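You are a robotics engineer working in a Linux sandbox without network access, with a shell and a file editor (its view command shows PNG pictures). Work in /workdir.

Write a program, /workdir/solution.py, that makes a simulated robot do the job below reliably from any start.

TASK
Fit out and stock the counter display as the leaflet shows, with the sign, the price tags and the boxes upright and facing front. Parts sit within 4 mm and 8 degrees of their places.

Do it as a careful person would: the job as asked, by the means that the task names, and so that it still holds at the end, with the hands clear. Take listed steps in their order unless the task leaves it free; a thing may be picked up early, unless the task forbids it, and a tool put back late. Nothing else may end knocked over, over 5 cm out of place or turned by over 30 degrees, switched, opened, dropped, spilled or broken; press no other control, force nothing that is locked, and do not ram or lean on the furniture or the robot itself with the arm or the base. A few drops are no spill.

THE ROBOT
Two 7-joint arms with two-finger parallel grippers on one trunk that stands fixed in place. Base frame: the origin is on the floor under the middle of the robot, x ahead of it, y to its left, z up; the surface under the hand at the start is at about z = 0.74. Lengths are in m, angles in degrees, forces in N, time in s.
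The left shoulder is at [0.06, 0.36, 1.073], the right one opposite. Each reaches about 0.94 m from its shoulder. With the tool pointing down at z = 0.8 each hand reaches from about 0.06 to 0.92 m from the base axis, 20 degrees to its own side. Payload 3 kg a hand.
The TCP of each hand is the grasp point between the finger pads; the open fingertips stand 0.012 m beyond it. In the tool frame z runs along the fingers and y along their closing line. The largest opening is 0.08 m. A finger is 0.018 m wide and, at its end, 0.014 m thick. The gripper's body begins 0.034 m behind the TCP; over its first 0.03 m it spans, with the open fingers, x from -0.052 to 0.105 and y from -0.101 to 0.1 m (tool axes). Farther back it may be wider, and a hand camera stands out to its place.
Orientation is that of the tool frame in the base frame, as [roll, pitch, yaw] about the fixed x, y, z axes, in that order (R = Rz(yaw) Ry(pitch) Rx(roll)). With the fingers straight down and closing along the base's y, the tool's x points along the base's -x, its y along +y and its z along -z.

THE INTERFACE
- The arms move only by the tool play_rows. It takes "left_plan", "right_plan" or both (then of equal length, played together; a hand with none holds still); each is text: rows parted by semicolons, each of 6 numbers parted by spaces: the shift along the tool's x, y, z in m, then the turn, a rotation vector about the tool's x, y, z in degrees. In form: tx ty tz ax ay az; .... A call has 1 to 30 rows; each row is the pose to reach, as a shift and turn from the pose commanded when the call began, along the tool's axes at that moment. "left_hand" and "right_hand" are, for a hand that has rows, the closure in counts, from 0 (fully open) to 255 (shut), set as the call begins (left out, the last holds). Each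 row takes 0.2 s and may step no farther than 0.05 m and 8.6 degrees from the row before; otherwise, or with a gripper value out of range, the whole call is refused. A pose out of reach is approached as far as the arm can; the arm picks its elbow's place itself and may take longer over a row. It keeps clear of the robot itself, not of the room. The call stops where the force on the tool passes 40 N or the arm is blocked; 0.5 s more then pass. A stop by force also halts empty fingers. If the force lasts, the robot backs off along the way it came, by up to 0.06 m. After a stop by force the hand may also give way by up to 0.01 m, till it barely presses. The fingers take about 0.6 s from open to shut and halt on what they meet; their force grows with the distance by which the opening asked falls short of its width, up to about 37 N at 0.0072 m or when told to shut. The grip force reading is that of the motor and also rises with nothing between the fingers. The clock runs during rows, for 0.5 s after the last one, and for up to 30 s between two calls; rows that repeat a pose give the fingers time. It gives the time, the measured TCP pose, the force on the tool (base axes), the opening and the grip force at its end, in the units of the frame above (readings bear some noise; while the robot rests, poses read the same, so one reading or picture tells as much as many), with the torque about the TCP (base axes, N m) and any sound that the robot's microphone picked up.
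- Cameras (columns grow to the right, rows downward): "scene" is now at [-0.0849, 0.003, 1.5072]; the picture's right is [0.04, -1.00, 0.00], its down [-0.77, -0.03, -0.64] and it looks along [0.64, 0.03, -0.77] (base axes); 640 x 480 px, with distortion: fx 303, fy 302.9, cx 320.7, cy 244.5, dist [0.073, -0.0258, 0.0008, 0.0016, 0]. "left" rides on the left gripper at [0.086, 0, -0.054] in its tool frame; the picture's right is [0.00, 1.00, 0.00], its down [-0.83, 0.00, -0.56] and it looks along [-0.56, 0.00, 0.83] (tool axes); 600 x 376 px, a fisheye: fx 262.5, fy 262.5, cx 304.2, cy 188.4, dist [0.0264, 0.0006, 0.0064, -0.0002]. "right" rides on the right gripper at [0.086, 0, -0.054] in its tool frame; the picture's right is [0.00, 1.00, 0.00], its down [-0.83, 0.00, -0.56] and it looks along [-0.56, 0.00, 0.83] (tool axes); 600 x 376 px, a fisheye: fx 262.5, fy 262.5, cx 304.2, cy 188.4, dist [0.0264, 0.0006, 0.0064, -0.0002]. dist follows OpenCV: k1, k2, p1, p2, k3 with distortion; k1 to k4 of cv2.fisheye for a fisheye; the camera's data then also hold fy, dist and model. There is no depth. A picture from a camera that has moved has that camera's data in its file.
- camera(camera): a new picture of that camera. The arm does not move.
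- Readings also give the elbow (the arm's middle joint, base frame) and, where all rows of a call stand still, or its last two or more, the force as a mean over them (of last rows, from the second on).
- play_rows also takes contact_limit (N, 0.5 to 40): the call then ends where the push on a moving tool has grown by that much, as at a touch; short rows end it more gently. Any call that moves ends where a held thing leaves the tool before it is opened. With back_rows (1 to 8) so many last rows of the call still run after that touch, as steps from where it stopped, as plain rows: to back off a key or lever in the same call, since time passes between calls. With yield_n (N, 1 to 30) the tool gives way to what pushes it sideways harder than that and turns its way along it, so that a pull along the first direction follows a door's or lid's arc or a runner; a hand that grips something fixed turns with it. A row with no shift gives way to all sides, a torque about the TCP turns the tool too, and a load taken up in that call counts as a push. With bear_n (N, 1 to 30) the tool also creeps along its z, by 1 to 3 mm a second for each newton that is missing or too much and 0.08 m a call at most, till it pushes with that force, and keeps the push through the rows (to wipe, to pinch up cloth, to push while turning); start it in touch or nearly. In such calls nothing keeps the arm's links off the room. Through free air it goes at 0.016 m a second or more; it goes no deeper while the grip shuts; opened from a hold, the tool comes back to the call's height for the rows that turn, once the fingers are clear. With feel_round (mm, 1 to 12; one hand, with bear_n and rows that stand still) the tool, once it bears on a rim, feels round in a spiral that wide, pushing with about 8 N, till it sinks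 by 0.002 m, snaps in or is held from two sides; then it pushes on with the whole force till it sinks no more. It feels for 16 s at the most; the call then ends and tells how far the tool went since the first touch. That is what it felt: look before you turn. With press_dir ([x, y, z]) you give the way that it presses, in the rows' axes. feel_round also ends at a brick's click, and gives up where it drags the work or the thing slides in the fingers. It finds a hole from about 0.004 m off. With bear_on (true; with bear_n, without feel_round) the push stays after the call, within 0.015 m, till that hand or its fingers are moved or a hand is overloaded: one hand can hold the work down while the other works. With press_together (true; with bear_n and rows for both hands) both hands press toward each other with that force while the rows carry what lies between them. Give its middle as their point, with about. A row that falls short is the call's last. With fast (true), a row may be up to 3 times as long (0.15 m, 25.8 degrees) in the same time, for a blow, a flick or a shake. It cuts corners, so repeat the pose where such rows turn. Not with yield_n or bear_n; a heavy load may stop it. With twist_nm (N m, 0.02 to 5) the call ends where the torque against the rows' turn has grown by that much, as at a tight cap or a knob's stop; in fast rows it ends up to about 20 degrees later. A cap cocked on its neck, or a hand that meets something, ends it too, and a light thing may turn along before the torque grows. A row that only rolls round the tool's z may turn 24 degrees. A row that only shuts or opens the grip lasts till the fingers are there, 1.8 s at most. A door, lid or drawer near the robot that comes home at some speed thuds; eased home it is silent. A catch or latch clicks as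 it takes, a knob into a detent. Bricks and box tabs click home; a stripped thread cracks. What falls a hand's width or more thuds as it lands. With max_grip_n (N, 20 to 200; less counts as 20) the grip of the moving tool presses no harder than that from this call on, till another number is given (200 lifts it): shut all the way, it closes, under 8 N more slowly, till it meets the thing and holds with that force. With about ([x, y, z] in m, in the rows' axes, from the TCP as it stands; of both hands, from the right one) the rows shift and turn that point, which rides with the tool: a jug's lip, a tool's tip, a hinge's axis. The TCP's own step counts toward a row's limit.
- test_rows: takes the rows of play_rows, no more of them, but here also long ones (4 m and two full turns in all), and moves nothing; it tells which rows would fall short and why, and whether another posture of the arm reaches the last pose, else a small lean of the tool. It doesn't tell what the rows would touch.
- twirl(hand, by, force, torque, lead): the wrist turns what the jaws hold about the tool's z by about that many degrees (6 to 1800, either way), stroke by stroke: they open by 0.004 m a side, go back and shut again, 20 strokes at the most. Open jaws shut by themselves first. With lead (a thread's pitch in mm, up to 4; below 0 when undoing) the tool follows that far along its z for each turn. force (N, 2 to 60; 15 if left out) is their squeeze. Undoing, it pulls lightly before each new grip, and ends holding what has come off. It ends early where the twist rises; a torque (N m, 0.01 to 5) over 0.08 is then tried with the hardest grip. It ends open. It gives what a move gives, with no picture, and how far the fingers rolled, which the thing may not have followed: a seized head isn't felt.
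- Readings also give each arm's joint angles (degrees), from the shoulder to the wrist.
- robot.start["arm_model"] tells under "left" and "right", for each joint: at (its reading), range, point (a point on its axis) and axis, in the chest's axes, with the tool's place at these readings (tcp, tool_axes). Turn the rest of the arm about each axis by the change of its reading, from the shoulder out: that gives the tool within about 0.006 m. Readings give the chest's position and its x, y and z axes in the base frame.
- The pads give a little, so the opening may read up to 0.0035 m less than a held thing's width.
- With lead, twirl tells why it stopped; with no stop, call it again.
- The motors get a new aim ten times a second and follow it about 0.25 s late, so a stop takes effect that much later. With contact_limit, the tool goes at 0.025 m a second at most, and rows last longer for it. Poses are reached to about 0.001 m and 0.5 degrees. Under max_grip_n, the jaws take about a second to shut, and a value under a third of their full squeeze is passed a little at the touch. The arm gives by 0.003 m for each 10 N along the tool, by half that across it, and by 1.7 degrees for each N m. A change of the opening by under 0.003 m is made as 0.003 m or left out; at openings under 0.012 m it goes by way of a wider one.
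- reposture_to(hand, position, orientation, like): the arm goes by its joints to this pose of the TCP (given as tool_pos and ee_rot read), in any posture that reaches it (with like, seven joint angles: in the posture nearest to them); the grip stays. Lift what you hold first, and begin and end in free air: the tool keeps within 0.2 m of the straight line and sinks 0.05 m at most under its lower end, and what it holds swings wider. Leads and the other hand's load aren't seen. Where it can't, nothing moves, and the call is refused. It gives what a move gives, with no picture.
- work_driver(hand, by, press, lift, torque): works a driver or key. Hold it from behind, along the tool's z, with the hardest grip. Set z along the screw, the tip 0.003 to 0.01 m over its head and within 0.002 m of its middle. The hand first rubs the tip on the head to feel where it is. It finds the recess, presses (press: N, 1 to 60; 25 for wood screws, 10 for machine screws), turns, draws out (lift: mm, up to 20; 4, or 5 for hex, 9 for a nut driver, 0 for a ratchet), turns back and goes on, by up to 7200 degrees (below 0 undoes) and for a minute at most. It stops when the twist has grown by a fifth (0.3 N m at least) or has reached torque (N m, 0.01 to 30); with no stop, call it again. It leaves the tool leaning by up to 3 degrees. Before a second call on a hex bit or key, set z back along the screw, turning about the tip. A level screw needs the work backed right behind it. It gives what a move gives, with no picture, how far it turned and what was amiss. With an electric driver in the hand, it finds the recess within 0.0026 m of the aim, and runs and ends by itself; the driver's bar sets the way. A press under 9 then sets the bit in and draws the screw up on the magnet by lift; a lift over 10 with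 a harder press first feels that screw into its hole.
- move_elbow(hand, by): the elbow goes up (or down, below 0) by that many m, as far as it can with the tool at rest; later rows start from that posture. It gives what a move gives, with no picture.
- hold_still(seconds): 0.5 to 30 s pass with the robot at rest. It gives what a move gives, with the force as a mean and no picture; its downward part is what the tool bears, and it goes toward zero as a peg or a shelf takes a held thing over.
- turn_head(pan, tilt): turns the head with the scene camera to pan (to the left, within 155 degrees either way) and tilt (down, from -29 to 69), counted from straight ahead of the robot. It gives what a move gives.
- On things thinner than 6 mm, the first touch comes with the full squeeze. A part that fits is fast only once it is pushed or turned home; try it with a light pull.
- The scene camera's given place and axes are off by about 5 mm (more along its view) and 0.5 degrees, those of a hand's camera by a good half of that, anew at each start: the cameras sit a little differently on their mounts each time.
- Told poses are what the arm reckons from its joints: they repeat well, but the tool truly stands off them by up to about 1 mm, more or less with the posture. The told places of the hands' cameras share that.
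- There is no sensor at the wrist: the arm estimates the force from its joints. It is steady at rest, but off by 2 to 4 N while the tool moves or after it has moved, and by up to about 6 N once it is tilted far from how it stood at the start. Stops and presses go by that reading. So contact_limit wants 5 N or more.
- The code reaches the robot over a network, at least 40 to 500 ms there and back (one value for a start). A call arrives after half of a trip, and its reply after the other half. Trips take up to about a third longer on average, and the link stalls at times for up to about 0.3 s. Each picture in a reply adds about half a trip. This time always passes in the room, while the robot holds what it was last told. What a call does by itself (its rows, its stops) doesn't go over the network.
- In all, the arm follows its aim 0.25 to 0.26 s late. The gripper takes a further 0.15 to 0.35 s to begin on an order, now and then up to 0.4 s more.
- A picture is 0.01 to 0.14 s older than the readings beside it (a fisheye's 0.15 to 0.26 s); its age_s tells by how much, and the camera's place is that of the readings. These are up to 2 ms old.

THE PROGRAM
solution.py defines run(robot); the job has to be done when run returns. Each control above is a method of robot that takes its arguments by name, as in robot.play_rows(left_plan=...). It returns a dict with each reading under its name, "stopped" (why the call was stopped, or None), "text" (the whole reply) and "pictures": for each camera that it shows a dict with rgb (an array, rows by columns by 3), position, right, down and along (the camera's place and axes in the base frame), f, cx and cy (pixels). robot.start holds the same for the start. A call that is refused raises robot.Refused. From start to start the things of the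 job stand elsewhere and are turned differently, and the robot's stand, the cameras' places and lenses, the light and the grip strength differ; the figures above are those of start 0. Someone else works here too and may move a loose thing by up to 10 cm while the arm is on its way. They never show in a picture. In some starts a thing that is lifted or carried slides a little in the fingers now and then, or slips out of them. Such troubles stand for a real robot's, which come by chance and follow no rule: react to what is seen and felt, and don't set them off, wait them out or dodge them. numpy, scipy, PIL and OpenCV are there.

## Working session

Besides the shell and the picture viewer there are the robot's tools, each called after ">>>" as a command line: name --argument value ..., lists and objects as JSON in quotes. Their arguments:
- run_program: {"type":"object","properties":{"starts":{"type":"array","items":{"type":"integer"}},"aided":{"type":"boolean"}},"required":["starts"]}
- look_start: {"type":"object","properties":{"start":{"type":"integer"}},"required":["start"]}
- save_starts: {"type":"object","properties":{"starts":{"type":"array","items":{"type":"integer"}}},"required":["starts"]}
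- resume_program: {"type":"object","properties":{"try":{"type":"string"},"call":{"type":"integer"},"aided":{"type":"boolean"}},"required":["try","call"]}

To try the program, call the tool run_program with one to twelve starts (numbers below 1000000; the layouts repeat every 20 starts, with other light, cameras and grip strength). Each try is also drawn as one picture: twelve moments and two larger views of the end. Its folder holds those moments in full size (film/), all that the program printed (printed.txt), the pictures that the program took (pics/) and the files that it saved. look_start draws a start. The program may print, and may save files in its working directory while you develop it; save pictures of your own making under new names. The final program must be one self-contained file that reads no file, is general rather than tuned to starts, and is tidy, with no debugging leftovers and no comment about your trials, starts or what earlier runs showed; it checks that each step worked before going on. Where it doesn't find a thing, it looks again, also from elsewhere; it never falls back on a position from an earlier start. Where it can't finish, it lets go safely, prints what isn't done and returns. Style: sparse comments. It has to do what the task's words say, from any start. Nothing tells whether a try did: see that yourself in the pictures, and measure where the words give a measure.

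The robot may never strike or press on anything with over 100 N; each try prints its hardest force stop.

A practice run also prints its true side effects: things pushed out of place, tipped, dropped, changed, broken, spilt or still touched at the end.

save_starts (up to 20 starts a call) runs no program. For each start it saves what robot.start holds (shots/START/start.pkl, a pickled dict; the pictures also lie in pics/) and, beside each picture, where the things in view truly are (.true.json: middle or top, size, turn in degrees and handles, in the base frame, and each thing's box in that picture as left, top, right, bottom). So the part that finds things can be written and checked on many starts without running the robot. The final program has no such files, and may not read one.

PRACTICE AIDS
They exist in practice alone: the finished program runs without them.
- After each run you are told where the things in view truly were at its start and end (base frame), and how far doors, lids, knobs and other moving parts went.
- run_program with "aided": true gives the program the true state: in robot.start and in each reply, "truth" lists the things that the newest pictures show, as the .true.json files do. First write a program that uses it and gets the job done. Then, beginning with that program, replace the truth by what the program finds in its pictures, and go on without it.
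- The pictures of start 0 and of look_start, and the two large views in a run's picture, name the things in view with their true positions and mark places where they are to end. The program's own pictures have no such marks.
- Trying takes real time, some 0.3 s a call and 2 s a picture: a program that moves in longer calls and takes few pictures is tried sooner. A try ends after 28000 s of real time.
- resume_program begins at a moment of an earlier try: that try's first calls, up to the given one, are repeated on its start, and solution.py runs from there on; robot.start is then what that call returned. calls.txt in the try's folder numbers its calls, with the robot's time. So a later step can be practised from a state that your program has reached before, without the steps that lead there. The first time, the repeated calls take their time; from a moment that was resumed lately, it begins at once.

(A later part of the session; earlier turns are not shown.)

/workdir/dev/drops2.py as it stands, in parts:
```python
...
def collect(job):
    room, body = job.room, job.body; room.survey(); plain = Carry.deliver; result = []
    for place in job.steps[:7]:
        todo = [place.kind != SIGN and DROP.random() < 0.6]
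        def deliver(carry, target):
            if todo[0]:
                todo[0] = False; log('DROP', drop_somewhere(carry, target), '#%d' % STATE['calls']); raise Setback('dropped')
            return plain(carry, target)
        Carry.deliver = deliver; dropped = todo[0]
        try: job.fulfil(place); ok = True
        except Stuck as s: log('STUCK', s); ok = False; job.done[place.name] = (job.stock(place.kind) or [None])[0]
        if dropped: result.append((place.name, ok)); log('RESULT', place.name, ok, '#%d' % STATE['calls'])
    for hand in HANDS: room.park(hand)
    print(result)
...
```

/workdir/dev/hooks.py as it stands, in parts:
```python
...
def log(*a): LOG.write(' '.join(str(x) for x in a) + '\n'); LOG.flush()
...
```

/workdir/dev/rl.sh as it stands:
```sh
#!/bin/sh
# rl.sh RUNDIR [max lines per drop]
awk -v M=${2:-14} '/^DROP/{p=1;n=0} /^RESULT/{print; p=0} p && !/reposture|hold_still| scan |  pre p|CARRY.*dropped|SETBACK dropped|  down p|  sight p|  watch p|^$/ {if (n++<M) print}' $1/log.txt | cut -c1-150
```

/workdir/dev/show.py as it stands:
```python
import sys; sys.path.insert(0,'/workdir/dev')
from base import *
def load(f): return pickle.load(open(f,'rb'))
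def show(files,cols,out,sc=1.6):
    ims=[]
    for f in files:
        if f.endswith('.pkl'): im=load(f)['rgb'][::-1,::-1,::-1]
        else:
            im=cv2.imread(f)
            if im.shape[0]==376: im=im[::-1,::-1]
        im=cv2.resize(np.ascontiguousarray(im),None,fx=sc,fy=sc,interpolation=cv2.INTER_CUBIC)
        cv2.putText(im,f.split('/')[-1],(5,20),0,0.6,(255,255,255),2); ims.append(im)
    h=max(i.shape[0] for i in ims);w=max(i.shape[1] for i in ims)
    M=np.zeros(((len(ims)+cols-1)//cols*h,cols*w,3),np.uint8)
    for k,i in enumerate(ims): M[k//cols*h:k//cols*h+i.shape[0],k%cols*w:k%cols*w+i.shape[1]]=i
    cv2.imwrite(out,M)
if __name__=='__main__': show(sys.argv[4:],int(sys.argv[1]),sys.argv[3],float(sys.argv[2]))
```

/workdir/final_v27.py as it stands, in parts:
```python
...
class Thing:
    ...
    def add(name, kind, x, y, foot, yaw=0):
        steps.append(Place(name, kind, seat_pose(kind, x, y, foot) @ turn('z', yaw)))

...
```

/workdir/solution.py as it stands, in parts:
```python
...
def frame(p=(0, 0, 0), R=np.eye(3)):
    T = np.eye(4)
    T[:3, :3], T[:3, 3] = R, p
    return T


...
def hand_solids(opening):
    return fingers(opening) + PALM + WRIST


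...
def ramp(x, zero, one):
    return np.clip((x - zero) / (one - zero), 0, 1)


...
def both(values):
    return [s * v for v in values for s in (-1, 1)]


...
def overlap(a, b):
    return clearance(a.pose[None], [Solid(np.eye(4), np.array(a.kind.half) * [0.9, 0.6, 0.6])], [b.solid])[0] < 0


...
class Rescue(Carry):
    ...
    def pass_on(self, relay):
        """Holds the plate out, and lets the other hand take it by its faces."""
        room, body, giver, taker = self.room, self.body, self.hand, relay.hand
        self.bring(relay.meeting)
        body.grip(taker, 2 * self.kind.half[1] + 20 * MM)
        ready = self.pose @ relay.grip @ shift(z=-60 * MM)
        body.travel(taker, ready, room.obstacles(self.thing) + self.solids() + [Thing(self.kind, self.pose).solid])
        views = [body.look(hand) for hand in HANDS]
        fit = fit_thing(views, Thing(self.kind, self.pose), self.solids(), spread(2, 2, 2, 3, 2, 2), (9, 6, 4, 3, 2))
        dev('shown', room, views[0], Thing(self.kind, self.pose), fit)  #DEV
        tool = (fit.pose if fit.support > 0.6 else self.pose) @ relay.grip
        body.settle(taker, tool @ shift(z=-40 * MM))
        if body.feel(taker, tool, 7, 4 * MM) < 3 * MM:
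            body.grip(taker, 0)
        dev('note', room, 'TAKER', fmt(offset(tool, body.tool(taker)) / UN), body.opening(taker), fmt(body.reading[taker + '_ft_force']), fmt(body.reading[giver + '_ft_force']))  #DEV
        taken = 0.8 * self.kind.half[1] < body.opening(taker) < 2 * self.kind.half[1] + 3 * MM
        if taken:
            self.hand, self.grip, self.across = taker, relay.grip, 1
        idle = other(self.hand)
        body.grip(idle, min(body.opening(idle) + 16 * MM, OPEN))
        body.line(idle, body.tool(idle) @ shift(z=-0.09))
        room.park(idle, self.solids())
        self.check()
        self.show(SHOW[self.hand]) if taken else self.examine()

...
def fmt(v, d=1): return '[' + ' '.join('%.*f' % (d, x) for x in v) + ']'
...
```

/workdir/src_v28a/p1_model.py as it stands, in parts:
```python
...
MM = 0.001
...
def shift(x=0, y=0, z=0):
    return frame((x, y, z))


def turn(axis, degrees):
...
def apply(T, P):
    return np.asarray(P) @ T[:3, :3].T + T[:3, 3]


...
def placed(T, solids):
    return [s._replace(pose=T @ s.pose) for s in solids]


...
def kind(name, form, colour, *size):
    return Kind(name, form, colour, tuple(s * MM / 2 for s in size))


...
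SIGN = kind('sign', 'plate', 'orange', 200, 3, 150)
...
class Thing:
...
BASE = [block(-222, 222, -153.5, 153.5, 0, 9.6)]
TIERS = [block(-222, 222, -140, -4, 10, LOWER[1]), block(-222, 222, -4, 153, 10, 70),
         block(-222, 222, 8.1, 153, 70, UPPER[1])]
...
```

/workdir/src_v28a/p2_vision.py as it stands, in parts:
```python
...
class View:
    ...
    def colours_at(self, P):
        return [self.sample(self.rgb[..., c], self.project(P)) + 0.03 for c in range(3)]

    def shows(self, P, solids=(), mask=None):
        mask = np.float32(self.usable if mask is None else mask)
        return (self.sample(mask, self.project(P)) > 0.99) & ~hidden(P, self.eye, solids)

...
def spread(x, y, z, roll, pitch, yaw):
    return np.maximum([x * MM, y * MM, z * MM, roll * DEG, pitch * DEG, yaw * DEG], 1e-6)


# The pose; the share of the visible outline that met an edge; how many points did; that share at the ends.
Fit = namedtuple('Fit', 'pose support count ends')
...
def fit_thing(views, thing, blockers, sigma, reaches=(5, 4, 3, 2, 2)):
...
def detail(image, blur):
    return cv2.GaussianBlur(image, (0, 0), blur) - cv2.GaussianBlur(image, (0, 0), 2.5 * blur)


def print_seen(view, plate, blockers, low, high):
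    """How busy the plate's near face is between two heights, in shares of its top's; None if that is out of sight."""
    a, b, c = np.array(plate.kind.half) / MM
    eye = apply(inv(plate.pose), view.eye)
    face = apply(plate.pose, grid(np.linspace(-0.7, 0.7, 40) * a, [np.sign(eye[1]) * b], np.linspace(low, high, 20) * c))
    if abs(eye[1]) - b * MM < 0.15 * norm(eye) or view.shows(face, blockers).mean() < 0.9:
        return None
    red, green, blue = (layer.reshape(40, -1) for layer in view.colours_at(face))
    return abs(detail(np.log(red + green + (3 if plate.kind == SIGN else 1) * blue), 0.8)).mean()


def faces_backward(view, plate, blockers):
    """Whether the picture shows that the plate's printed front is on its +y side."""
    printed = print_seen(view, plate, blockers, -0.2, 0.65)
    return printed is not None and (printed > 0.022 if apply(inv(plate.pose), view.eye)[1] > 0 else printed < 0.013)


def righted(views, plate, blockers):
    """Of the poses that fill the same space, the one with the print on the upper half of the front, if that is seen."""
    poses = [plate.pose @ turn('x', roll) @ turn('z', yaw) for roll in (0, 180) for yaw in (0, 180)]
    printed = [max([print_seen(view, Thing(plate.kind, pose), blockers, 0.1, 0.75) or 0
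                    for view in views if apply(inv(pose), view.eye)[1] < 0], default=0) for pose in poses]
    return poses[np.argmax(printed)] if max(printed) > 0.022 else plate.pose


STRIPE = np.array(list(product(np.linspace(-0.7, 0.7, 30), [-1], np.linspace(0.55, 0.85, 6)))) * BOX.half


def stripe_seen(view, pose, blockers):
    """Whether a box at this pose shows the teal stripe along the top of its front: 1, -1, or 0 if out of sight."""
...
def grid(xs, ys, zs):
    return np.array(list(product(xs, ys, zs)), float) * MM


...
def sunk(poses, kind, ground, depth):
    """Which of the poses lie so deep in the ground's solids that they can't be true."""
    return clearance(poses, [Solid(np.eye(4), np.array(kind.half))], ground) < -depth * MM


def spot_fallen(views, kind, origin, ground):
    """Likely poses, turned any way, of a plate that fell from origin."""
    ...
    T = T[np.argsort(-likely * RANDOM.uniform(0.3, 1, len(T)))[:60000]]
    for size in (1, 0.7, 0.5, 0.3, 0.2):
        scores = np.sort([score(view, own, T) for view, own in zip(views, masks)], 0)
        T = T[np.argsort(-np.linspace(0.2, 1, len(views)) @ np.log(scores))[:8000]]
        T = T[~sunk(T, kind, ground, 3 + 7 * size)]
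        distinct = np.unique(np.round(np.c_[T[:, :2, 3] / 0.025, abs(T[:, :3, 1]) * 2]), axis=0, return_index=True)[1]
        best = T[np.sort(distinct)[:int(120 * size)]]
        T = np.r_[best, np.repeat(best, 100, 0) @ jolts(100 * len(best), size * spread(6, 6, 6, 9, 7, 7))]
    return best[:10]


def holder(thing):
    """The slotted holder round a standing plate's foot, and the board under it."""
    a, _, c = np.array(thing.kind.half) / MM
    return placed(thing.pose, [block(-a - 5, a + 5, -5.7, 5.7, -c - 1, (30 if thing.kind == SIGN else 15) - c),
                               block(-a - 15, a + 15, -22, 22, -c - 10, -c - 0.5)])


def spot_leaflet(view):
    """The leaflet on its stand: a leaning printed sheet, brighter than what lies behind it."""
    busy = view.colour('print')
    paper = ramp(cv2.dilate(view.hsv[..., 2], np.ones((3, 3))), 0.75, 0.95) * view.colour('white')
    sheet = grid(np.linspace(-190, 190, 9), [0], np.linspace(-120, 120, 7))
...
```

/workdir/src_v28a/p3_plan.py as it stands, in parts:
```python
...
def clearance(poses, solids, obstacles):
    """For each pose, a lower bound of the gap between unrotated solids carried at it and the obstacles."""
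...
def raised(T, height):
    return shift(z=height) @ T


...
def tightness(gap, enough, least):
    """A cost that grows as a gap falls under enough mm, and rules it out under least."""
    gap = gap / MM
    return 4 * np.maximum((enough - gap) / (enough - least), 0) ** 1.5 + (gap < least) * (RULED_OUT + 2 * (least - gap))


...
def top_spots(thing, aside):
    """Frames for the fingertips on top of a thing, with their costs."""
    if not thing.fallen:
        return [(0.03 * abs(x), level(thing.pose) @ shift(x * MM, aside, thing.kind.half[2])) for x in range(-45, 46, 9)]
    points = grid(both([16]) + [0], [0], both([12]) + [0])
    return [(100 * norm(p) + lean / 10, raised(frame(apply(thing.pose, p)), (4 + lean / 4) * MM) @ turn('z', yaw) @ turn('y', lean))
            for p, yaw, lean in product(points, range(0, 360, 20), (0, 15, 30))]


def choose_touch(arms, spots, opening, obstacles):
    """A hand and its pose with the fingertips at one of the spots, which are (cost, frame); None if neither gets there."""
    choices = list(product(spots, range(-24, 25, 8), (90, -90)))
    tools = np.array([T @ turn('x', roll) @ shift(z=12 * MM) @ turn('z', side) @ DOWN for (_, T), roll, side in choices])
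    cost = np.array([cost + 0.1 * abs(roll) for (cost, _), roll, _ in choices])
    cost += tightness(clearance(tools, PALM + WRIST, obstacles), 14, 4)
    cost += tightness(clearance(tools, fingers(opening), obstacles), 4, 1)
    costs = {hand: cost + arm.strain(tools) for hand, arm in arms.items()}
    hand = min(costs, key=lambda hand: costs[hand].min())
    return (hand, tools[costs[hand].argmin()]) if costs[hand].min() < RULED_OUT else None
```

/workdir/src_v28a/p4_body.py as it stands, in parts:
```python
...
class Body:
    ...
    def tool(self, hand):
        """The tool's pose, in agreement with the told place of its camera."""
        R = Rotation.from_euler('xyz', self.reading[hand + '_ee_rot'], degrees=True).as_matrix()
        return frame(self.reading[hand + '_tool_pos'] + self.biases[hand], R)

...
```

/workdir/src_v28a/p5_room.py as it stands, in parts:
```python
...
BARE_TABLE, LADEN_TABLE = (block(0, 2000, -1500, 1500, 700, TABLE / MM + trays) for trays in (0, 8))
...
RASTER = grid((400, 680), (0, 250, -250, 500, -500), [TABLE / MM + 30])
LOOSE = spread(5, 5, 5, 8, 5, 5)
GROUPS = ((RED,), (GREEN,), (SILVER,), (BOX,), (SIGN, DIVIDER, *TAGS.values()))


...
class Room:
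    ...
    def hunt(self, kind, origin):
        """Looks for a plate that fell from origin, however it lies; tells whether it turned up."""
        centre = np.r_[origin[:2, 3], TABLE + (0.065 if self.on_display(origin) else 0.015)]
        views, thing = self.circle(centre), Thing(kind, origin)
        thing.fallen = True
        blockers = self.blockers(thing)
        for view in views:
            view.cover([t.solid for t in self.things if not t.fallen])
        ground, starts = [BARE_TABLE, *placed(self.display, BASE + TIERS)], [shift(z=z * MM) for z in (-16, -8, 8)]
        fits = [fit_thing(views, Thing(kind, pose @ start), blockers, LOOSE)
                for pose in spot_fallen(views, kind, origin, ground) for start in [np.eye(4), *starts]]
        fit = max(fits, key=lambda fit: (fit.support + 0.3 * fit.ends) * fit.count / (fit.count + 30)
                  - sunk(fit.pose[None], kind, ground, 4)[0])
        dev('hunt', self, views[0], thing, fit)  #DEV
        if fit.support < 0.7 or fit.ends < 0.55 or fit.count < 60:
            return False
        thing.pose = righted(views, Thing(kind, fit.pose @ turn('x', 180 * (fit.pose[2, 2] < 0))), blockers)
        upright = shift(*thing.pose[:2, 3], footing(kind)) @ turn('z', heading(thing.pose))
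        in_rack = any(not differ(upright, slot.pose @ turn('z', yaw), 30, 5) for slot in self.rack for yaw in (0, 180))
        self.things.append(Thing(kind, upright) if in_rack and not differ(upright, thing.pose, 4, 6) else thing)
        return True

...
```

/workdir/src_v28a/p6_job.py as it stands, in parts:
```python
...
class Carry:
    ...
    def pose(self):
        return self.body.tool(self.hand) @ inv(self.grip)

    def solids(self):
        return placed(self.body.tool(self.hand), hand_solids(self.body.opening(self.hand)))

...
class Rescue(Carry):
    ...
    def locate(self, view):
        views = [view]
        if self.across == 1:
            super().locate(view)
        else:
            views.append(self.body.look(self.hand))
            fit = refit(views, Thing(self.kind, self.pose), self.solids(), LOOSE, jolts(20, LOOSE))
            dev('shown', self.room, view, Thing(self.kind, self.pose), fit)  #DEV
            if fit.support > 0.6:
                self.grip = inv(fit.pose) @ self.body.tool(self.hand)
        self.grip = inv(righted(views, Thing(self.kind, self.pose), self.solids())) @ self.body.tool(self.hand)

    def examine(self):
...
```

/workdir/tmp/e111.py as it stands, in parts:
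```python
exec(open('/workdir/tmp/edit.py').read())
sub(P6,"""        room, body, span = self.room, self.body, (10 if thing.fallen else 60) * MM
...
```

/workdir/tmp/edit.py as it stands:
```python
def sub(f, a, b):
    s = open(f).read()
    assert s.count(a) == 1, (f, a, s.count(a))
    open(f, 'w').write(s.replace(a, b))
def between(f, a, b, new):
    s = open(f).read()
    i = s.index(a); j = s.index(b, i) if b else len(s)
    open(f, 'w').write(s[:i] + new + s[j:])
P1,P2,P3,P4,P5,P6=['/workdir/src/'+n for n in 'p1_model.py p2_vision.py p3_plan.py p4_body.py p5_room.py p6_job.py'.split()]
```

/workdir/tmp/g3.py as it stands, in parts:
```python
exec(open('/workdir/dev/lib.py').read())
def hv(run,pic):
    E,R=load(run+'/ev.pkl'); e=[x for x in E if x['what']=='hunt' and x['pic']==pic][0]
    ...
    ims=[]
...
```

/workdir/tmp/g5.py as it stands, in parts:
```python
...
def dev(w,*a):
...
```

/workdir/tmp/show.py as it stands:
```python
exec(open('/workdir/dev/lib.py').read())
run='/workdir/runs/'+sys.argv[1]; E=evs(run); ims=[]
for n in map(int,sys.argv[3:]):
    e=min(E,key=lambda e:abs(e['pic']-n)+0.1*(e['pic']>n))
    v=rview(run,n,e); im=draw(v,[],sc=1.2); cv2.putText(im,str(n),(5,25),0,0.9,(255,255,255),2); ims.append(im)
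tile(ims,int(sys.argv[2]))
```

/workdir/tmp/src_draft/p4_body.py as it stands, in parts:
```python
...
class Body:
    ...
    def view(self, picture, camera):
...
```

View /workdir/tmp/a.png

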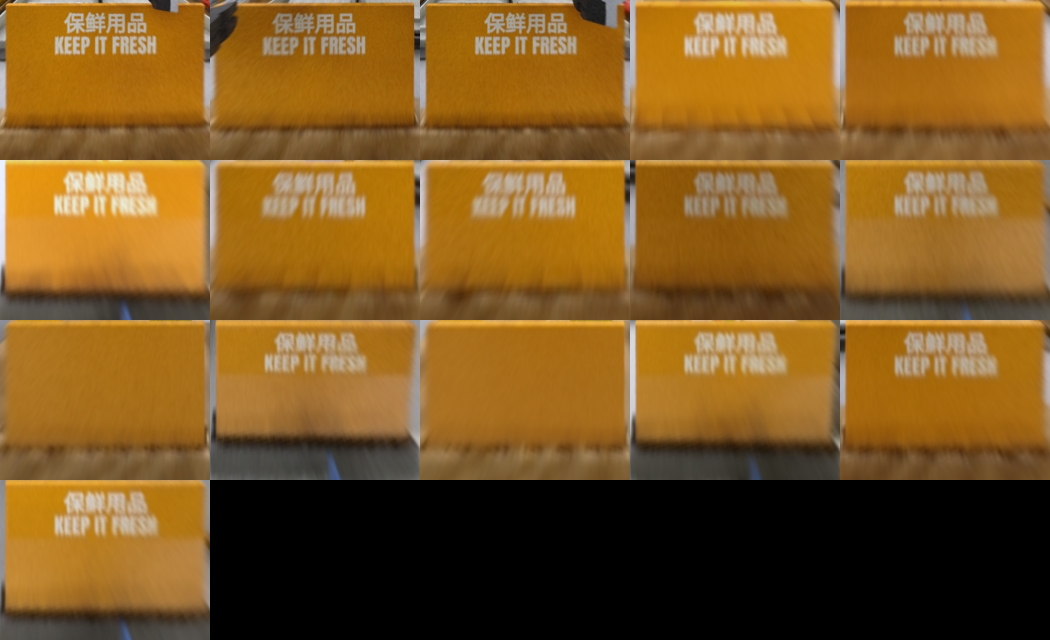

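```bash
cd /workdir; cat > tmp/e112.py <<'E'
exec(open('/workdir/tmp/edit.py').read())
between(P2,"def print_seen(","STRIPE = ",'''def print_seen(view, plate, blockers, low, high):
    """How busy the plate's near face is at those of 800 points that are in sight; heights in shares of its top's."""
    a, b, c = np.array(plate.kind.half) / MM
    eye = apply(inv(plate.pose), view.eye)
    face = apply(plate.pose, grid(np.linspace(-0.7, 0.7, 40) * a, [np.sign(eye[1]) * b], np.linspace(low, high, 20) * c))
    red, green, blue = (layer.reshape(40, -1) for layer in view.colours_at(face))
    busy = abs(detail(np.log(red + green + (3 if plate.kind == SIGN else 1) * blue), 0.8)).ravel()
    return busy[view.shows(face, blockers) & (abs(eye[1]) - b * MM > 0.15 * norm(eye))]


def faces_backward(view, plate, blockers):
    """Whether the picture shows that the plate's printed front is on its +y side."""
    busy = print_seen(view, plate, blockers, -0.2, 0.65)
    return len(busy) >= 720 and (busy.mean() > 0.022 if apply(inv(plate.pose), view.eye)[1] > 0 else busy.mean() < 0.013)


def righted(views, plate, blockers):
    """Of the poses that fill the same space, the one with a title at the top of its front and a blank foot."""
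    def title_seen(view, pose):
        title, foot = (print_seen(view, Thing(plate.kind, pose), blockers, 0.5 * s, 0.82 * s) for s in (1, -1))
        if len(title) < 200 or apply(inv(pose), view.eye)[1] > 0:
            return 0
        return np.median(title) - 2 * (np.median(foot) if len(foot) >= 200 else 0.005)
    poses = [plate.pose @ turn('x', roll) @ turn('z', yaw) for roll in (0, 180) for yaw in (0, 180)]
    scores = [max(title_seen(view, pose) for view in views) for pose in poses]
    return poses[np.argmax(scores)] if max(scores) > 0.01 else plate.pose


''')
sub(P6,"""        self.grip = inv(righted(views, Thing(self.kind, self.pose), self.solids())) @ self.body.tool(self.hand)
""","""        hand = [s._replace(half=s.half + 5 * MM) for s in self.solids()]
        self.grip = inv(righted(views, Thing(self.kind, self.pose), hand)) @ self.body.tool(self.hand)
""")
E
cat tmp/edit.py; python3 tmp/e112.py; grep -n -B2 -A3 "^STRIPE" src/p2_vision.py | head -20; for s in 29 31; do dev/rl.sh runs/060_start$s 16 | awk '/^DROP/{n++} {print n": "$0}' | tail -19; done
```

```text
def sub(f, a, b):
    s = open(f).read()
    assert s.count(a) == 1, (f, a, s.count(a))
    open(f, 'w').write(s.replace(a, b))
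def between(f, a, b, new):
    s = open(f).read()
    i = s.index(a); j = s.index(b, i) if b else len(s)
    open(f, 'w').write(s[:i] + new + s[j:])
P1,P2,P3,P4,P5,P6=['/workdir/src/'+n for n in 'p1_model.py p2_vision.py p3_plan.py p4_body.py p5_room.py p6_job.py'.split()]
358-
359-
360:STRIPE = np.array(list(product(np.linspace(-0.7, 0.7, 30), [-1], np.linspace(0.55, 0.85, 6)))) * BOX.half
361-
362-
363-def stripe_seen(view, pose, blockers):
1:   note p60 #296 TAKER [0.6 0.5 0.1 0.1 0.2 -0.2] 0.0026 [-1.6 1.7 -2.8] [2.3 -0.3 1.1]
1: RESULT green tag True #344
2: DROP 1 #362
2:   post p73 #368 sup0.35 [-5.1 -2.3 -0.0 0.0 0.0 0.5] e0.33 true[30.1 -18.3 -16.7] y-0 t71
2:   again p74 #370 sup0.66 [0.1 4.3 -0.0 -0.0 -0.0 0.1] e0.13 true[24.9 -24.7 -16.7] y-0 t71
2:   hunt p77 #377 sup0.54 [31.4 -13.2 -13.9 -56.2 -75.9 56.7] e0.79 true[-7.1 6.3 -2.8] y-90 t71 th-89 n129
2:   hunt p103 #472 sup0.61 [16.9 -15.6 -14.8 -51.6 78.4 -52.1] e1.00 true[4.7 8.1 -1.9] y90 t71 th-90 n139
2:   note p118 #520 SETBACK no hand can take it there
2:   again p122 #528 sup0.25 [-1.6 12.3 -0.0 0.0 0.0 0.2] e0.14 
2:   hunt p125 #535 sup0.50 [-38.9 26.3 16.5 179.1 -1.4 4.7] e0.18  th179 n123
2:   note p143 #592 SETBACK no hand can take it there
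2:   again p147 #600 sup0.30 [-4.2 11.9 -0.0 0.0 0.0 0.3] e0.17 
2:   hunt p150 #606 sup0.51 [-36.0 25.9 0.9 179.9 -1.3 4.0] e0.32  th180 n90
2:   note p152 #610 SETBACK no hand can take it there
2:   again p157 #620 sup0.16 [1.9 -6.5 -0.0 -0.0 -0.0 -0.2] e0.14 
2:   hunt p160 #627 sup0.44 [-82.6 45.4 12.1 91.0 -26.4 24.3] e0.73  th95 n122
2:   note p162 #632 SETBACK no hand can take it there
2:   again p167 #642 sup0.15 [1.5 -5.4 0.0 -0.0 -0.0 -0.0] e0.09 
2: RESULT white tag False #777
2:   shown p58 #296 sup0.82 [-0.1 -0.9 0.3 -0.4 0.2 -0.7] e0.80 true[-0.6 -0.6 0.9] y-1 t107 th-137 n95
2: RESULT green tag True #329
3: DROP 1 #355
3:   post p67 #361 sup0.30 [0.0 -2.6 -0.0 0.0 0.0 0.2] e0.15 true[72.0 -28.7 -14.6] y1 t39
3:   again p68 #363 sup0.66 [1.0 4.3 -0.0 -0.0 0.0 0.1] e0.13 true[71.1 -35.5 -14.5] y1 t39
3:   hunt p71 #370 sup0.54 [25.9 -6.1 21.7 -160.2 0.2 -1.2] e0.14 true[46.4 -24.8 -36.2] y2 t39 th-160 n153
3: white tag: l c1.6 s-1 cam+1 ln8 rl0 rel[0 0] t=847
3:   again p75 #385 sup0.41 [-0.4 2.5 -0.7 -0.0 0.0 -1.0] e0.35 true[0.8 16.1 -15.3] y1 t39
3:   hunt p78 #398 sup0.54 [112.9 42.8 -17.3 -61.6 2.2 2.1] e0.07 true[-112.5 -23.0 1.3] y-1 t39 th-62 n105
3: white tag: l c1.7 s-1 cam+1 ln9 rl0 rel[0 0] t=915
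3:   again p81 #411 sup0.52 [3.6 1.6 2.2 -0.3 2.5 -0.1] e0.22 true[-14.6 20.6 -18.2] y0 t39
3:   hunt p84 #435 sup0.58 [-117.4 47.6 -19.1 -71.9 -0.5 -0.6] e0.03 true[106.5 -25.1 3.1] y0 t39 th-72 n101
3:   note p103 #499 SETBACK no hand can take it there
3:   again p107 #507 sup0.39 [-4.4 0.3 -0.0 0.0 -0.0 0.1] e0.21 
3:   hunt p110 #514 sup0.50 [204.0 53.1 64.8 -77.8 21.3 3.5] e0.43  th-80 n40
3:   note p129 #574 SETBACK no hand can take it there
3:   again p133 #582 sup0.39 [2.9 0.2 -0.0 -0.0 0.0 -0.0] e0.23 
3:   hunt p136 #589 sup0.54 [161.2 56.9 8.7 -61.0 125.0 -114.1] e0.32  th-102 n67
3: RESULT white tag False #1176
```

```bash
cd /workdir; python3 tmp/g3.py 060_start29:77 060_start29:103 060_start31:71 060_start31:78
```

```text
060_start29:77 ([0.464, 0.199, 0.761], -90.0, 71) [ -87.43 -166.02   21.3 ]
060_start29:103 ([0.464, 0.199, 0.761], -90.0, 71) [ -87.43 -166.02   21.3 ]
060_start31:71 ([0.455, 0.141, 0.763], -90.0, 39) [ -40.35 -176.78   23.42]
060_start31:78 ([0.455, 0.141, 0.763], -90.0, 39) [ -40.35 -176.78   23.42]
```

View /workdir/tmp/a.png

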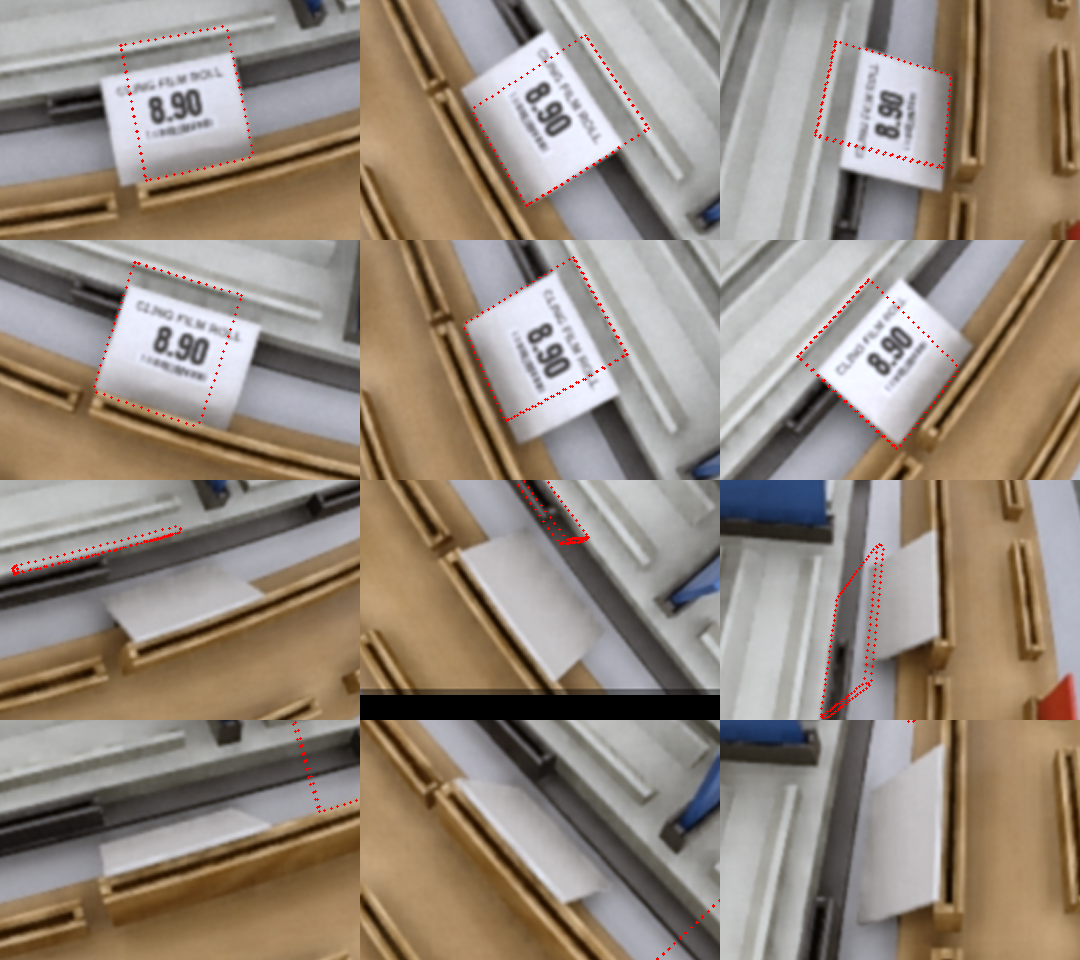

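```bash
cd /workdir; cat > tmp/e113.py <<'E'
exec(open('/workdir/tmp/edit.py').read())
between(P5,"        ground, starts = [BARE_TABLE","        dev('hunt'",'''        fit = find_fallen(views, kind, origin, [BARE_TABLE, *placed(self.display, BASE + TIERS)], blockers)
''')
sub(P5,"LOOSE = spread(5, 5, 5, 8, 5, 5)\n","")
sub(P2,"""# The pose; the share of the visible""","""LOOSE = spread(5, 5, 5, 8, 5, 5)

# The pose; the share of the visible""")
sub(P2,"""    return best[:10]

""","""    return best


def find_fallen(views, kind, origin, ground, blockers):
    \"\"\"The best fit of a plate that fell from origin.\"\"\"
    def ranked(poses):
        fits = [fit_thing(views, Thing(kind, pose), blockers, LOOSE) for pose in poses]
        return sorted(fits, key=lambda fit: sunk(fit.pose[None], kind, ground, 4)[0]
                      - (fit.support + 0.3 * fit.ends) * fit.count / (fit.count + 30))
    fits = ranked([pose @ shift(z=z * MM) for pose in spot_fallen(views, kind, origin, ground) for z in (-9, 0, 9)])
    starts = [turn('y', spin) @ shift(*p) for spin in (0, 90) for p in grid((-8, 0, 8), [0], (-8, 0, 8))]
    return ranked([fit.pose @ start for fit in fits[:3] for start in starts])[0]

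""")
E
python3 tmp/e113.py; cat > tmp/h6.py <<'E'
import sys; sys.argv=['x','lib']
exec(open('/workdir/tmp/g5.py').read())
for i,e in enumerate(S):
    if i>30: print(i,e['run'][-7:],e['pic'],e['kind'],e['true'][0]['tilt'],'sup %.2f'%e['fit'][1])
E
python3 tmp/h6.py; timeout 500 python3 tmp/g5.py w 2>&1 | cut -c1-150
```

```text
31 start20 18 divider 90 sup 0.71
32 start20 51 divider 99 sup 0.99
33 start20 84 yellow tag 7 sup 0.93
34 start20 108 yellow tag 123 sup 0.93
35 start20 136 green tag 99 sup 0.71
36 start20 184 green tag 110 sup 0.99
37 start20 232 white tag 54 sup 0.94
38 start20 259 red tag 71 sup 0.87
39 start25 27 divider 90 sup 0.99
40 start25 69 yellow tag 90 sup 0.98
41 start25 93 green tag 59 sup 0.97
42 start25 124 white tag 62 sup 0.86
43 start25 155 red tag 70 sup 0.96
44 start26 38 yellow tag 76 sup 0.95
45 start26 78 white tag 92 sup 0.99
46 start27 47 white tag 54 sup 0.81
47 start27 70 red tag 91 sup 0.88
48 start29 42 green tag 75 sup 0.97
49 start29 77 white tag 71 sup 0.54
50 start31 45 green tag 57 sup 0.99
51 start31 71 white tag 39 sup 0.54
   sup 0.63 ends 0.80 n 218 0 white tag False [0.0] tilt 180 False yaw -97.0 False 8.6s
   sup 0.86 ends 0.64 n 159 7 white tag True [-1.7 0.2 -1.0] tilt 0 2 yaw -92.0 -92 8.1s
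   sup 0.99 ends 0.98 n 241 9 white tag True [0.5 0.5 1.1] tilt 105 76 yaw -91.0 -91 8.2s
   sup 0.78 ends 0.72 n 148 20 white tag True [1.9 -0.3 -1.0] tilt 0 2 yaw -92.0 -92 8.4s
   sup 0.48 ends 0.33 n 94 26 white tag False [0.0] tilt 73 False yaw -83.0 False 8.3s
   sup 0.79 ends 0.76 n 197 29 white tag True [-0.2 1.0 2.3] tilt 100 101 yaw -92.0 -92 8.9s
   sup 0.94 ends 0.98 n 289 37 white tag True [0.8 -1.0 1.5] tilt 54 56 yaw -93.0 -93 9.9s
   sup 0.87 ends 0.95 n 146 42 white tag True [-0.5 0.6 2.5] tilt 62 64 yaw -86.0 -86 9.0s
   sup 1.00 ends 0.99 n 219 45 white tag True [1.0 -0.9 1.8] tilt 92 93 yaw -88.0 -88 9.1s
   sup 0.81 ends 0.97 n 265 46 white tag True [-0.1 0.4 2.0] tilt 54 56 yaw -89.0 -89 10.0s
   sup 0.97 ends 1.00 n 227 49 white tag True [-0.3 0.4 1.0] tilt 71 71 yaw -90.0 -90 9.9s
   sup 0.55 ends 0.23 n 161 51 white tag False [0.0] tilt 39 False yaw -90.0 False 10.0s
```

```bash
cd /workdir; grep -n -B9 -A4 -E "fell short|met something|missed it" runs/060_start20/log.txt | grep -v -E "reposture|hold_still" | cut -c1-170; grep -A12 "PULL" runs/060_start26/log.txt | cut -c1-200; grep "#140 STOP" runs/060_start25/log.txt; python3 tmp/show.py 060_start25 3 32 33 34
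```

```text
61-  pre p42 #169 sup1.00 [0.2 0.3 -0.1 0.0 -0.1 0.7] e1.00 true[-0.8 -1.2 0.1] y-0 t0
62-  near p43 #175 sup1.00 [0.0 0.2 -0.0 0.0 -0.0 -0.2] e1.00 true[-0.8 -1.4 0.1] y0 t0
63-  gripped p44 #181 op3.6 F[3.1 -0.3 1.5] true[-0.7 -1.1 0.2] y-0 t0 d[0.0 0.0 0.0 0.0 -0.0 0.0]
64-   #184 ['heard: thud']
65-DROP 1 #185
66-  note p44 #185 CARRY <run_path>.Setback: dropped
68:  note p44 #188 SETBACK the right arm fell short
--
288-  hunt p176 #757 sup1.00 [0.7 30.5 -21.6 98.8 3.3 -3.3] e1.00 true[-1.2 -0.1 -0.4] y-0 t99 th99 n229
289-green tag: r c12.4 s-0 cam+1 ln0 rl96 relPINCH ax0 [-0 -7 -17] [-0.01 0.99 0.11] t=1740
292-  again p179 #766 sup0.99 [-0.7 -1.6 0.4 0.7 0.0 0.3] e1.00 true[-0.6 -0.2 -2.1] y-0 t99 th-80 n242
293-  near p180 #774 sup0.85 [1.5 2.5 -0.1 -0.0 0.0 0.0] e1.00 true[-1.9 -0.6 0.5] y-0 t99 th-80 n110
294-  note p180 #775 PINCH [-0.1 -0.1 0.4 -0.0 0.3 -0.1] [-1.2 -3.0 0.8]
295-  gripped p181 #777 op0.0 F[-1.4 -2.4 0.4] true[25.5 5.3 -6.2] y16 t113 d[-0.0 0.0 0.0 0.0 -0.0 0.0]
296:  note p181 #777 CARRY <run_path>.Setback: the fingers missed it
298-  hunt p184 #789 sup0.99 [25.5 2.7 2.8 -167.4 -4.4 -26.9] e0.98 true[-0.0 0.5 -1.4] y-1 t110 th111 n213
299:  note p184 #789 SETBACK the fingers missed it
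300-  pre p185 #791 sup0.97 [-0.1 -0.0 0.1 0.0 -0.1 -0.0] e1.00 true[-1.5 0.2 0.0] y0 t75
301-  pre p186 #793 sup0.94 [-0.7 0.4 0.1 -0.0 -0.2 0.0] e1.00 true[-0.6 -0.2 0.1] y0 t45
302-  pre p187 #795 sup0.90 [0.3 0.2 -0.1 -0.0 0.0 -0.2] e0.94 true[-1.3 -0.5 -0.1] y0 t0
--
307-  pre p189 #806 sup1.00 [0.6 1.8 -0.1 0.0 0.0 0.2] e1.00 true[-1.4 -1.5 0.1] y-0 t0
312-  again p192 #819 sup1.00 [-0.1 0.0 0.0 0.1 0.1 -0.5] e1.00 true[0.1 0.4 -1.4] y-1 t110 th-69 n218
313-green tag: l c21.5 s-0 cam-1 ln0 rl75 relPINCH ax0 [-0 -4 20] [-0.01 0.97 -0.26] t=1906
314-  again p195 #826 sup0.99 [0.1 -0.1 -0.1 0.1 -0.0 0.0] e0.98 true[0.0 0.6 -1.5] y-1 t110 th-69 n216
315-  near p196 #832 sup0.98 [-0.3 1.5 -0.2 -0.0 0.0 -0.7] e0.95 true[0.4 0.2 -0.0] y-0 t110 th-69 n128
316:  note p196 #834 SETBACK the fingers met something
317-  pre p197 #836 sup0.96 [0.0 0.2 0.1 -0.0 -0.0 0.0] e1.00 true[-1.6 0.0 -0.1] y0 t75
318-  pre p198 #838 sup0.93 [0.3 0.3 0.0 0.0 -0.0 0.0] e1.00 true[-0.9 -0.5 0.1] y0 t45
319-  pre p199 #840 sup0.91 [0.3 0.0 -0.1 0.0 0.0 -0.0] e0.96 true[-1.5 -0.5 0.0] y0 t0
--
431-  hunt p259 #1154 sup0.87 [-142.9 74.0 -298.8 -64.3 -32.5 48.2] e0.80 true[1.0 1.2 -3.2] y-0 t71 th-70 n79
432-  note p259 #1154 SETBACK dropped
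433-  pre p260 #1156 sup0.96 [-0.1 -0.0 0.0 0.0 0.0 0.0] e1.00 true[-1.4 0.0 -0.1] y0 t75
434-  pre p261 #1158 sup0.98 [0.2 0.5 -0.1 0.0 0.1 0.3] e0.92 true[-0.3 -0.6 -0.2] y-0 t0
435-  pre p262 #1160 sup0.83 [-0.1 -0.6 -0.1 -0.0 -0.0 0.8] e1.00 true[-1.5 0.1 0.1] y-0 t0
436-  again p266 #1169 sup0.98 [0.7 0.8 1.0 0.7 0.1 0.2] e0.96 true[0.3 -0.0 -2.7] y-0 t71 th-69 n244
437-red tag: l c21.4 s-0 cam-1 ln0 rl70 relPINCH ax0 [-0 -2 21] [-0.00 0.94 -0.34] t=2798
438-  again p269 #1176 sup0.98 [-0.1 0.1 0.2 0.1 0.1 -0.2] e0.95 true[0.4 -0.3 -2.7] y-0 t71 th-69 n242
439-  near p270 #1182 sup0.59 [0.4 0.5 -0.1 -0.0 0.0 -0.1] e0.36 true[0.0 -0.4 -2.2] y-0 t71 th-69 n64
440:  note p270 #1184 SETBACK the fingers met something
441-  pre p271 #1186 sup0.97 [0.2 0.0 0.0 0.0 0.0 0.0] e1.00 true[-1.6 0.0 -0.1] y0 t75
442-  pre p272 #1188 sup0.98 [0.0 0.1 -0.1 0.0 0.1 0.1] e0.92 true[-0.3 -0.7 -0.1] y-0 t0
443-  pre p273 #1190 sup0.81 [-0.1 -0.2 -0.1 -0.0 0.1 0.1] e0.98 true[-1.3 0.3 0.1] y-0 t0
444-  again p277 #1199 sup0.99 [0.3 -0.1 -0.9 -0.4 -0.7 0.2] e0.97 true[0.1 -0.4 -2.4] y0 t71 th-69 n245
  note p42 #199 PULL [[7.645, -0.0, -0.065, -0.0], [70.549, -0.0, -0.03, -0.0]]
  note p42 #210 SETBACK no hand could lift it
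  pre p43 #213 sup1.00 [0.2 -0.0 -0.0 -0.0 -0.0 0.1] e1.00 true[-0.6 -0.9 0.1] y-0 t0
   #219 reposture_to right [40.3, 14.6, 1.3, 119.5, -0.4, 45.8, -38.4]
   #220 hold_still right [40.3, 14.6, 1.3, 119.5, -0.5, 45.8, -38.4]
   #224 reposture_to right [-46.0, -34.7, 0.6, 140.0, 0.6, 74.8, -46.3]
   #225 hold_still right [-45.9, -34.7, 0.5, 140.1, 0.5, 74.8, -46.2]
  again p46 #227 sup0.95 [0.8 -0.9 0.2 3.6 2.8 0.2] e0.96 true[-1.2 -0.9 -0.9] y-0 t72 th-71 n229
yellow tag: r c19.0 s-0 cam-1 ln0 rl86 relPINCH ax0 [-0 -11 -16] [-0.01 1.00 -0.07] t=548
  again p49 #234 sup0.99 [0.0 -0.4 -0.2 0.5 0.1 0.8] e0.98 true[-1.2 -0.5 -1.2] y-0 t72 th-71 n236
  near p50 #240 sup1.00 [-0.8 2.6 -0.0 -0.0 -0.0 -0.2] e1.00 true[-0.4 -1.4 1.3] y-0 t72 th-71 n94
  note p50 #241 PINCH [-0.1 0.1 2.8 -0.3 -0.4 0.1] [-1.9 -0.5 0.9]
  gripped p51 #243 op70.8 F[-1.8 -0.5 -0.1] true[-0.2 -0.4 -1.2] y-0 t72 d[-0.0 0.0 0.0 -0.0 -0.0 -0.0]
   #140 STOP stopped in row 1 (left hand): the force on the tool passed its limit at 43 N (the readings are from after the stop); the commanded pose is now the measured one
```

View /workdir/tmp/a.png

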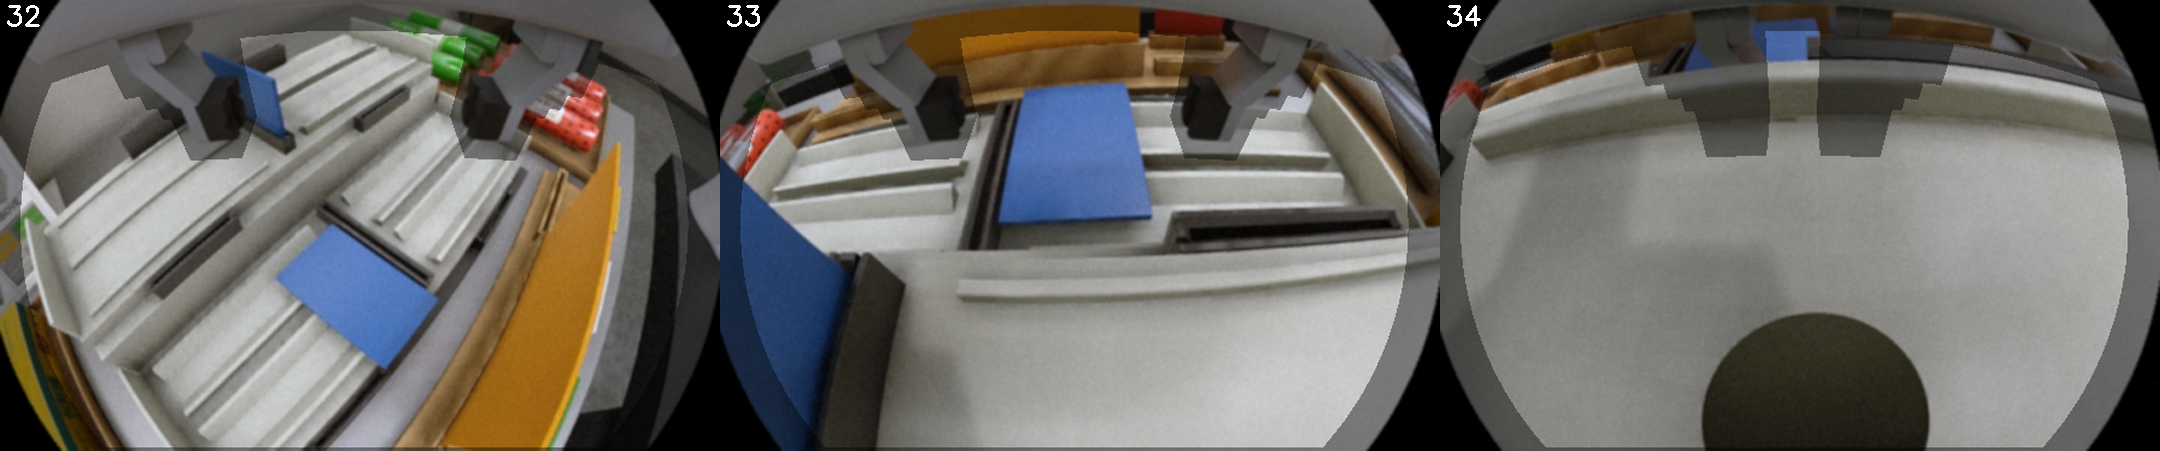

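```bash
cd /workdir; cat src/p*.py | grep -v '#DEV' | awk 'length>122{print length": "$0}'; awk '{if(length>m)m=length}END{print m}' final_v27.py; python3 -m pyflakes --version 2>/dev/null; cat src/p*.py | grep -v '#DEV' > tmp/fin.py; python3 - <<'E'
import ast,re
s=open('/workdir/tmp/fin.py').read(); t=ast.parse(s)
names=set()
for n in ast.walk(t):
    if isinstance(n,(ast.FunctionDef,ast.ClassDef)): names.add(n.name)
for n in t.body:
    if isinstance(n,ast.Assign):
        for x in ast.walk(n):
            if isinstance(x,ast.Name) and isinstance(x.ctx,ast.Store): names.add(x.id)
print([n for n in names if len(re.findall(r'\b'+n+r'\b',s))<2])
for f in ast.walk(t):
    if isinstance(f,ast.FunctionDef):
        st={x.id for x in ast.walk(f) if isinstance(x,ast.Name) and isinstance(x.ctx,ast.Store)}|{a.arg for a in f.args.args}
        ld={x.id for x in ast.walk(f) if isinstance(x,ast.Name) and isinstance(x.ctx,ast.Load)}
        if st-ld-{'_','self'}: print(f.name,st-ld-{'_','self'})
E
```

```text
123:     inside = grid(both([15, 45, 75, a - gap] if kind == SILVER else [60, 75, a - gap]), [gap + 2 - b, 0, b - gap - 2], [8])
124:             total += tightness(clearance(tools, hand_solids(wide), obstacles), 40, 15) + 4 * ramp(tools[:, 2, 2], -0.2, 0.5)
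132:     return [(100 * norm(p) + lean / 10, raised(frame(apply(thing.pose, p)), (4 + lean / 4) * MM) @ turn('z', yaw) @ turn('y', lean))
123:     """A hand and its pose with the fingertips at one of the spots, which are (cost, frame); None if neither gets there."""
124:             q = np.concatenate([np.linspace(a, b, int(abs(b - a).max() / (2 * DEG)) + 2) for a, b in zip(stops, stops[1:])])
123:         raked = refit(views, flat, blockers, spread(6, 6, 3, 6 if kind == BOX else 2 * (kind.form == 'plate'), 3, 4), tips)
123:         """Dips one corner of a plate into the slot, slides it to the slot's end and levels it; tells whether it dipped."""
125:         return [pose for pose in poses if not any(overlap(Thing(kind, pose), t) for t in self.room.things if t is not thing)]
123:             fit = fit_thing([body.look(hand)], thing, room.blockers(thing), spread(1.5, 2, 0.3, 0, 0, 1), (10, 7, 4, 3, 2))
124:         push = 'top' not in place.name and excess > 2 * MM and choose_touch(body.arms, [(0, spot)], 0, room.obstacles(roll))
125
['run']
pass_on {'giver'}
```

```bash
cd /workdir; cat > tmp/e114.py <<'E'
exec(open('/workdir/tmp/edit.py').read())
between(P3,"    points = grid(both([16])","\n\ndef choose_touch","""    ways = product(grid((-16, 0, 16), [0], (-12, 0, 12)), range(0, 360, 20), (0, 15, 30))
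    return [(100 * norm(p) + lean / 10,
             raised(frame(apply(thing.pose, p)), (4 + lean / 4) * MM) @ turn('z', yaw) @ turn('y', lean))
            for p, yaw, lean in ways]
""")
sub(P3,"""            total += tightness(clearance(tools, hand_solids(wide), obstacles), 40, 15) + 4 * ramp(tools[:, 2, 2], -0.2, 0.5)
""","""            total += tightness(clearance(tools, hand_solids(wide), obstacles), 40, 15)
            total += 4 * ramp(tools[:, 2, 2], -0.2, 0.5)
""")
sub(P6,"room, body, giver, taker = self.room, self.body, self.hand, relay.hand","room, body, taker = self.room, self.body, relay.hand")
sub(P6,"fmt(body.reading[giver + '_ft_force'])","fmt(body.reading[self.hand + '_ft_force'])")
sub(P6,"""        return [pose for pose in poses if not any(overlap(Thing(kind, pose), t) for t in self.room.things if t is not thing)]
""","""        others = [t for t in self.room.things if t is not thing]
        return [pose for pose in poses if not any(overlap(Thing(kind, pose), t) for t in others)]
""")
E
python3 tmp/e114.py; sed -n '/^def top_spots/,/^def choose_touch/p' src/p3_plan.py
sed -e 's/place.kind != SIGN and DROP.random() < 0.6/place.kind in TAGS.values() and DROP.random() < 0.8/' -e "s/        if dropped: result.append/        if dropped: log('TILTS', [(t['name'][:3], t['tilt']) for t in STATE['truth'] if 'tag' in t['name']])\n        if dropped: result.append/" dev/drops2.py > dev/drops3.py
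./build.sh dev; cat dev/drops3.py >> solution.py; python3 -m py_compile solution.py; rm -rf __pycache__
```

```text
def top_spots(thing, aside):
    """Frames for the fingertips on top of a thing, with their costs."""
    if not thing.fallen:
        return [(0.03 * abs(x), level(thing.pose) @ shift(x * MM, aside, thing.kind.half[2])) for x in range(-45, 46, 9)]
    ways = product(grid((-16, 0, 16), [0], (-12, 0, 12)), range(0, 360, 20), (0, 15, 30))
    return [(100 * norm(p) + lean / 10,
             raised(frame(apply(thing.pose, p)), (4 + lean / 4) * MM) @ turn('z', yaw) @ turn('y', lean))
            for p, yaw, lean in ways]


def choose_touch(arms, spots, opening, obstacles):
2259 solution.py
```

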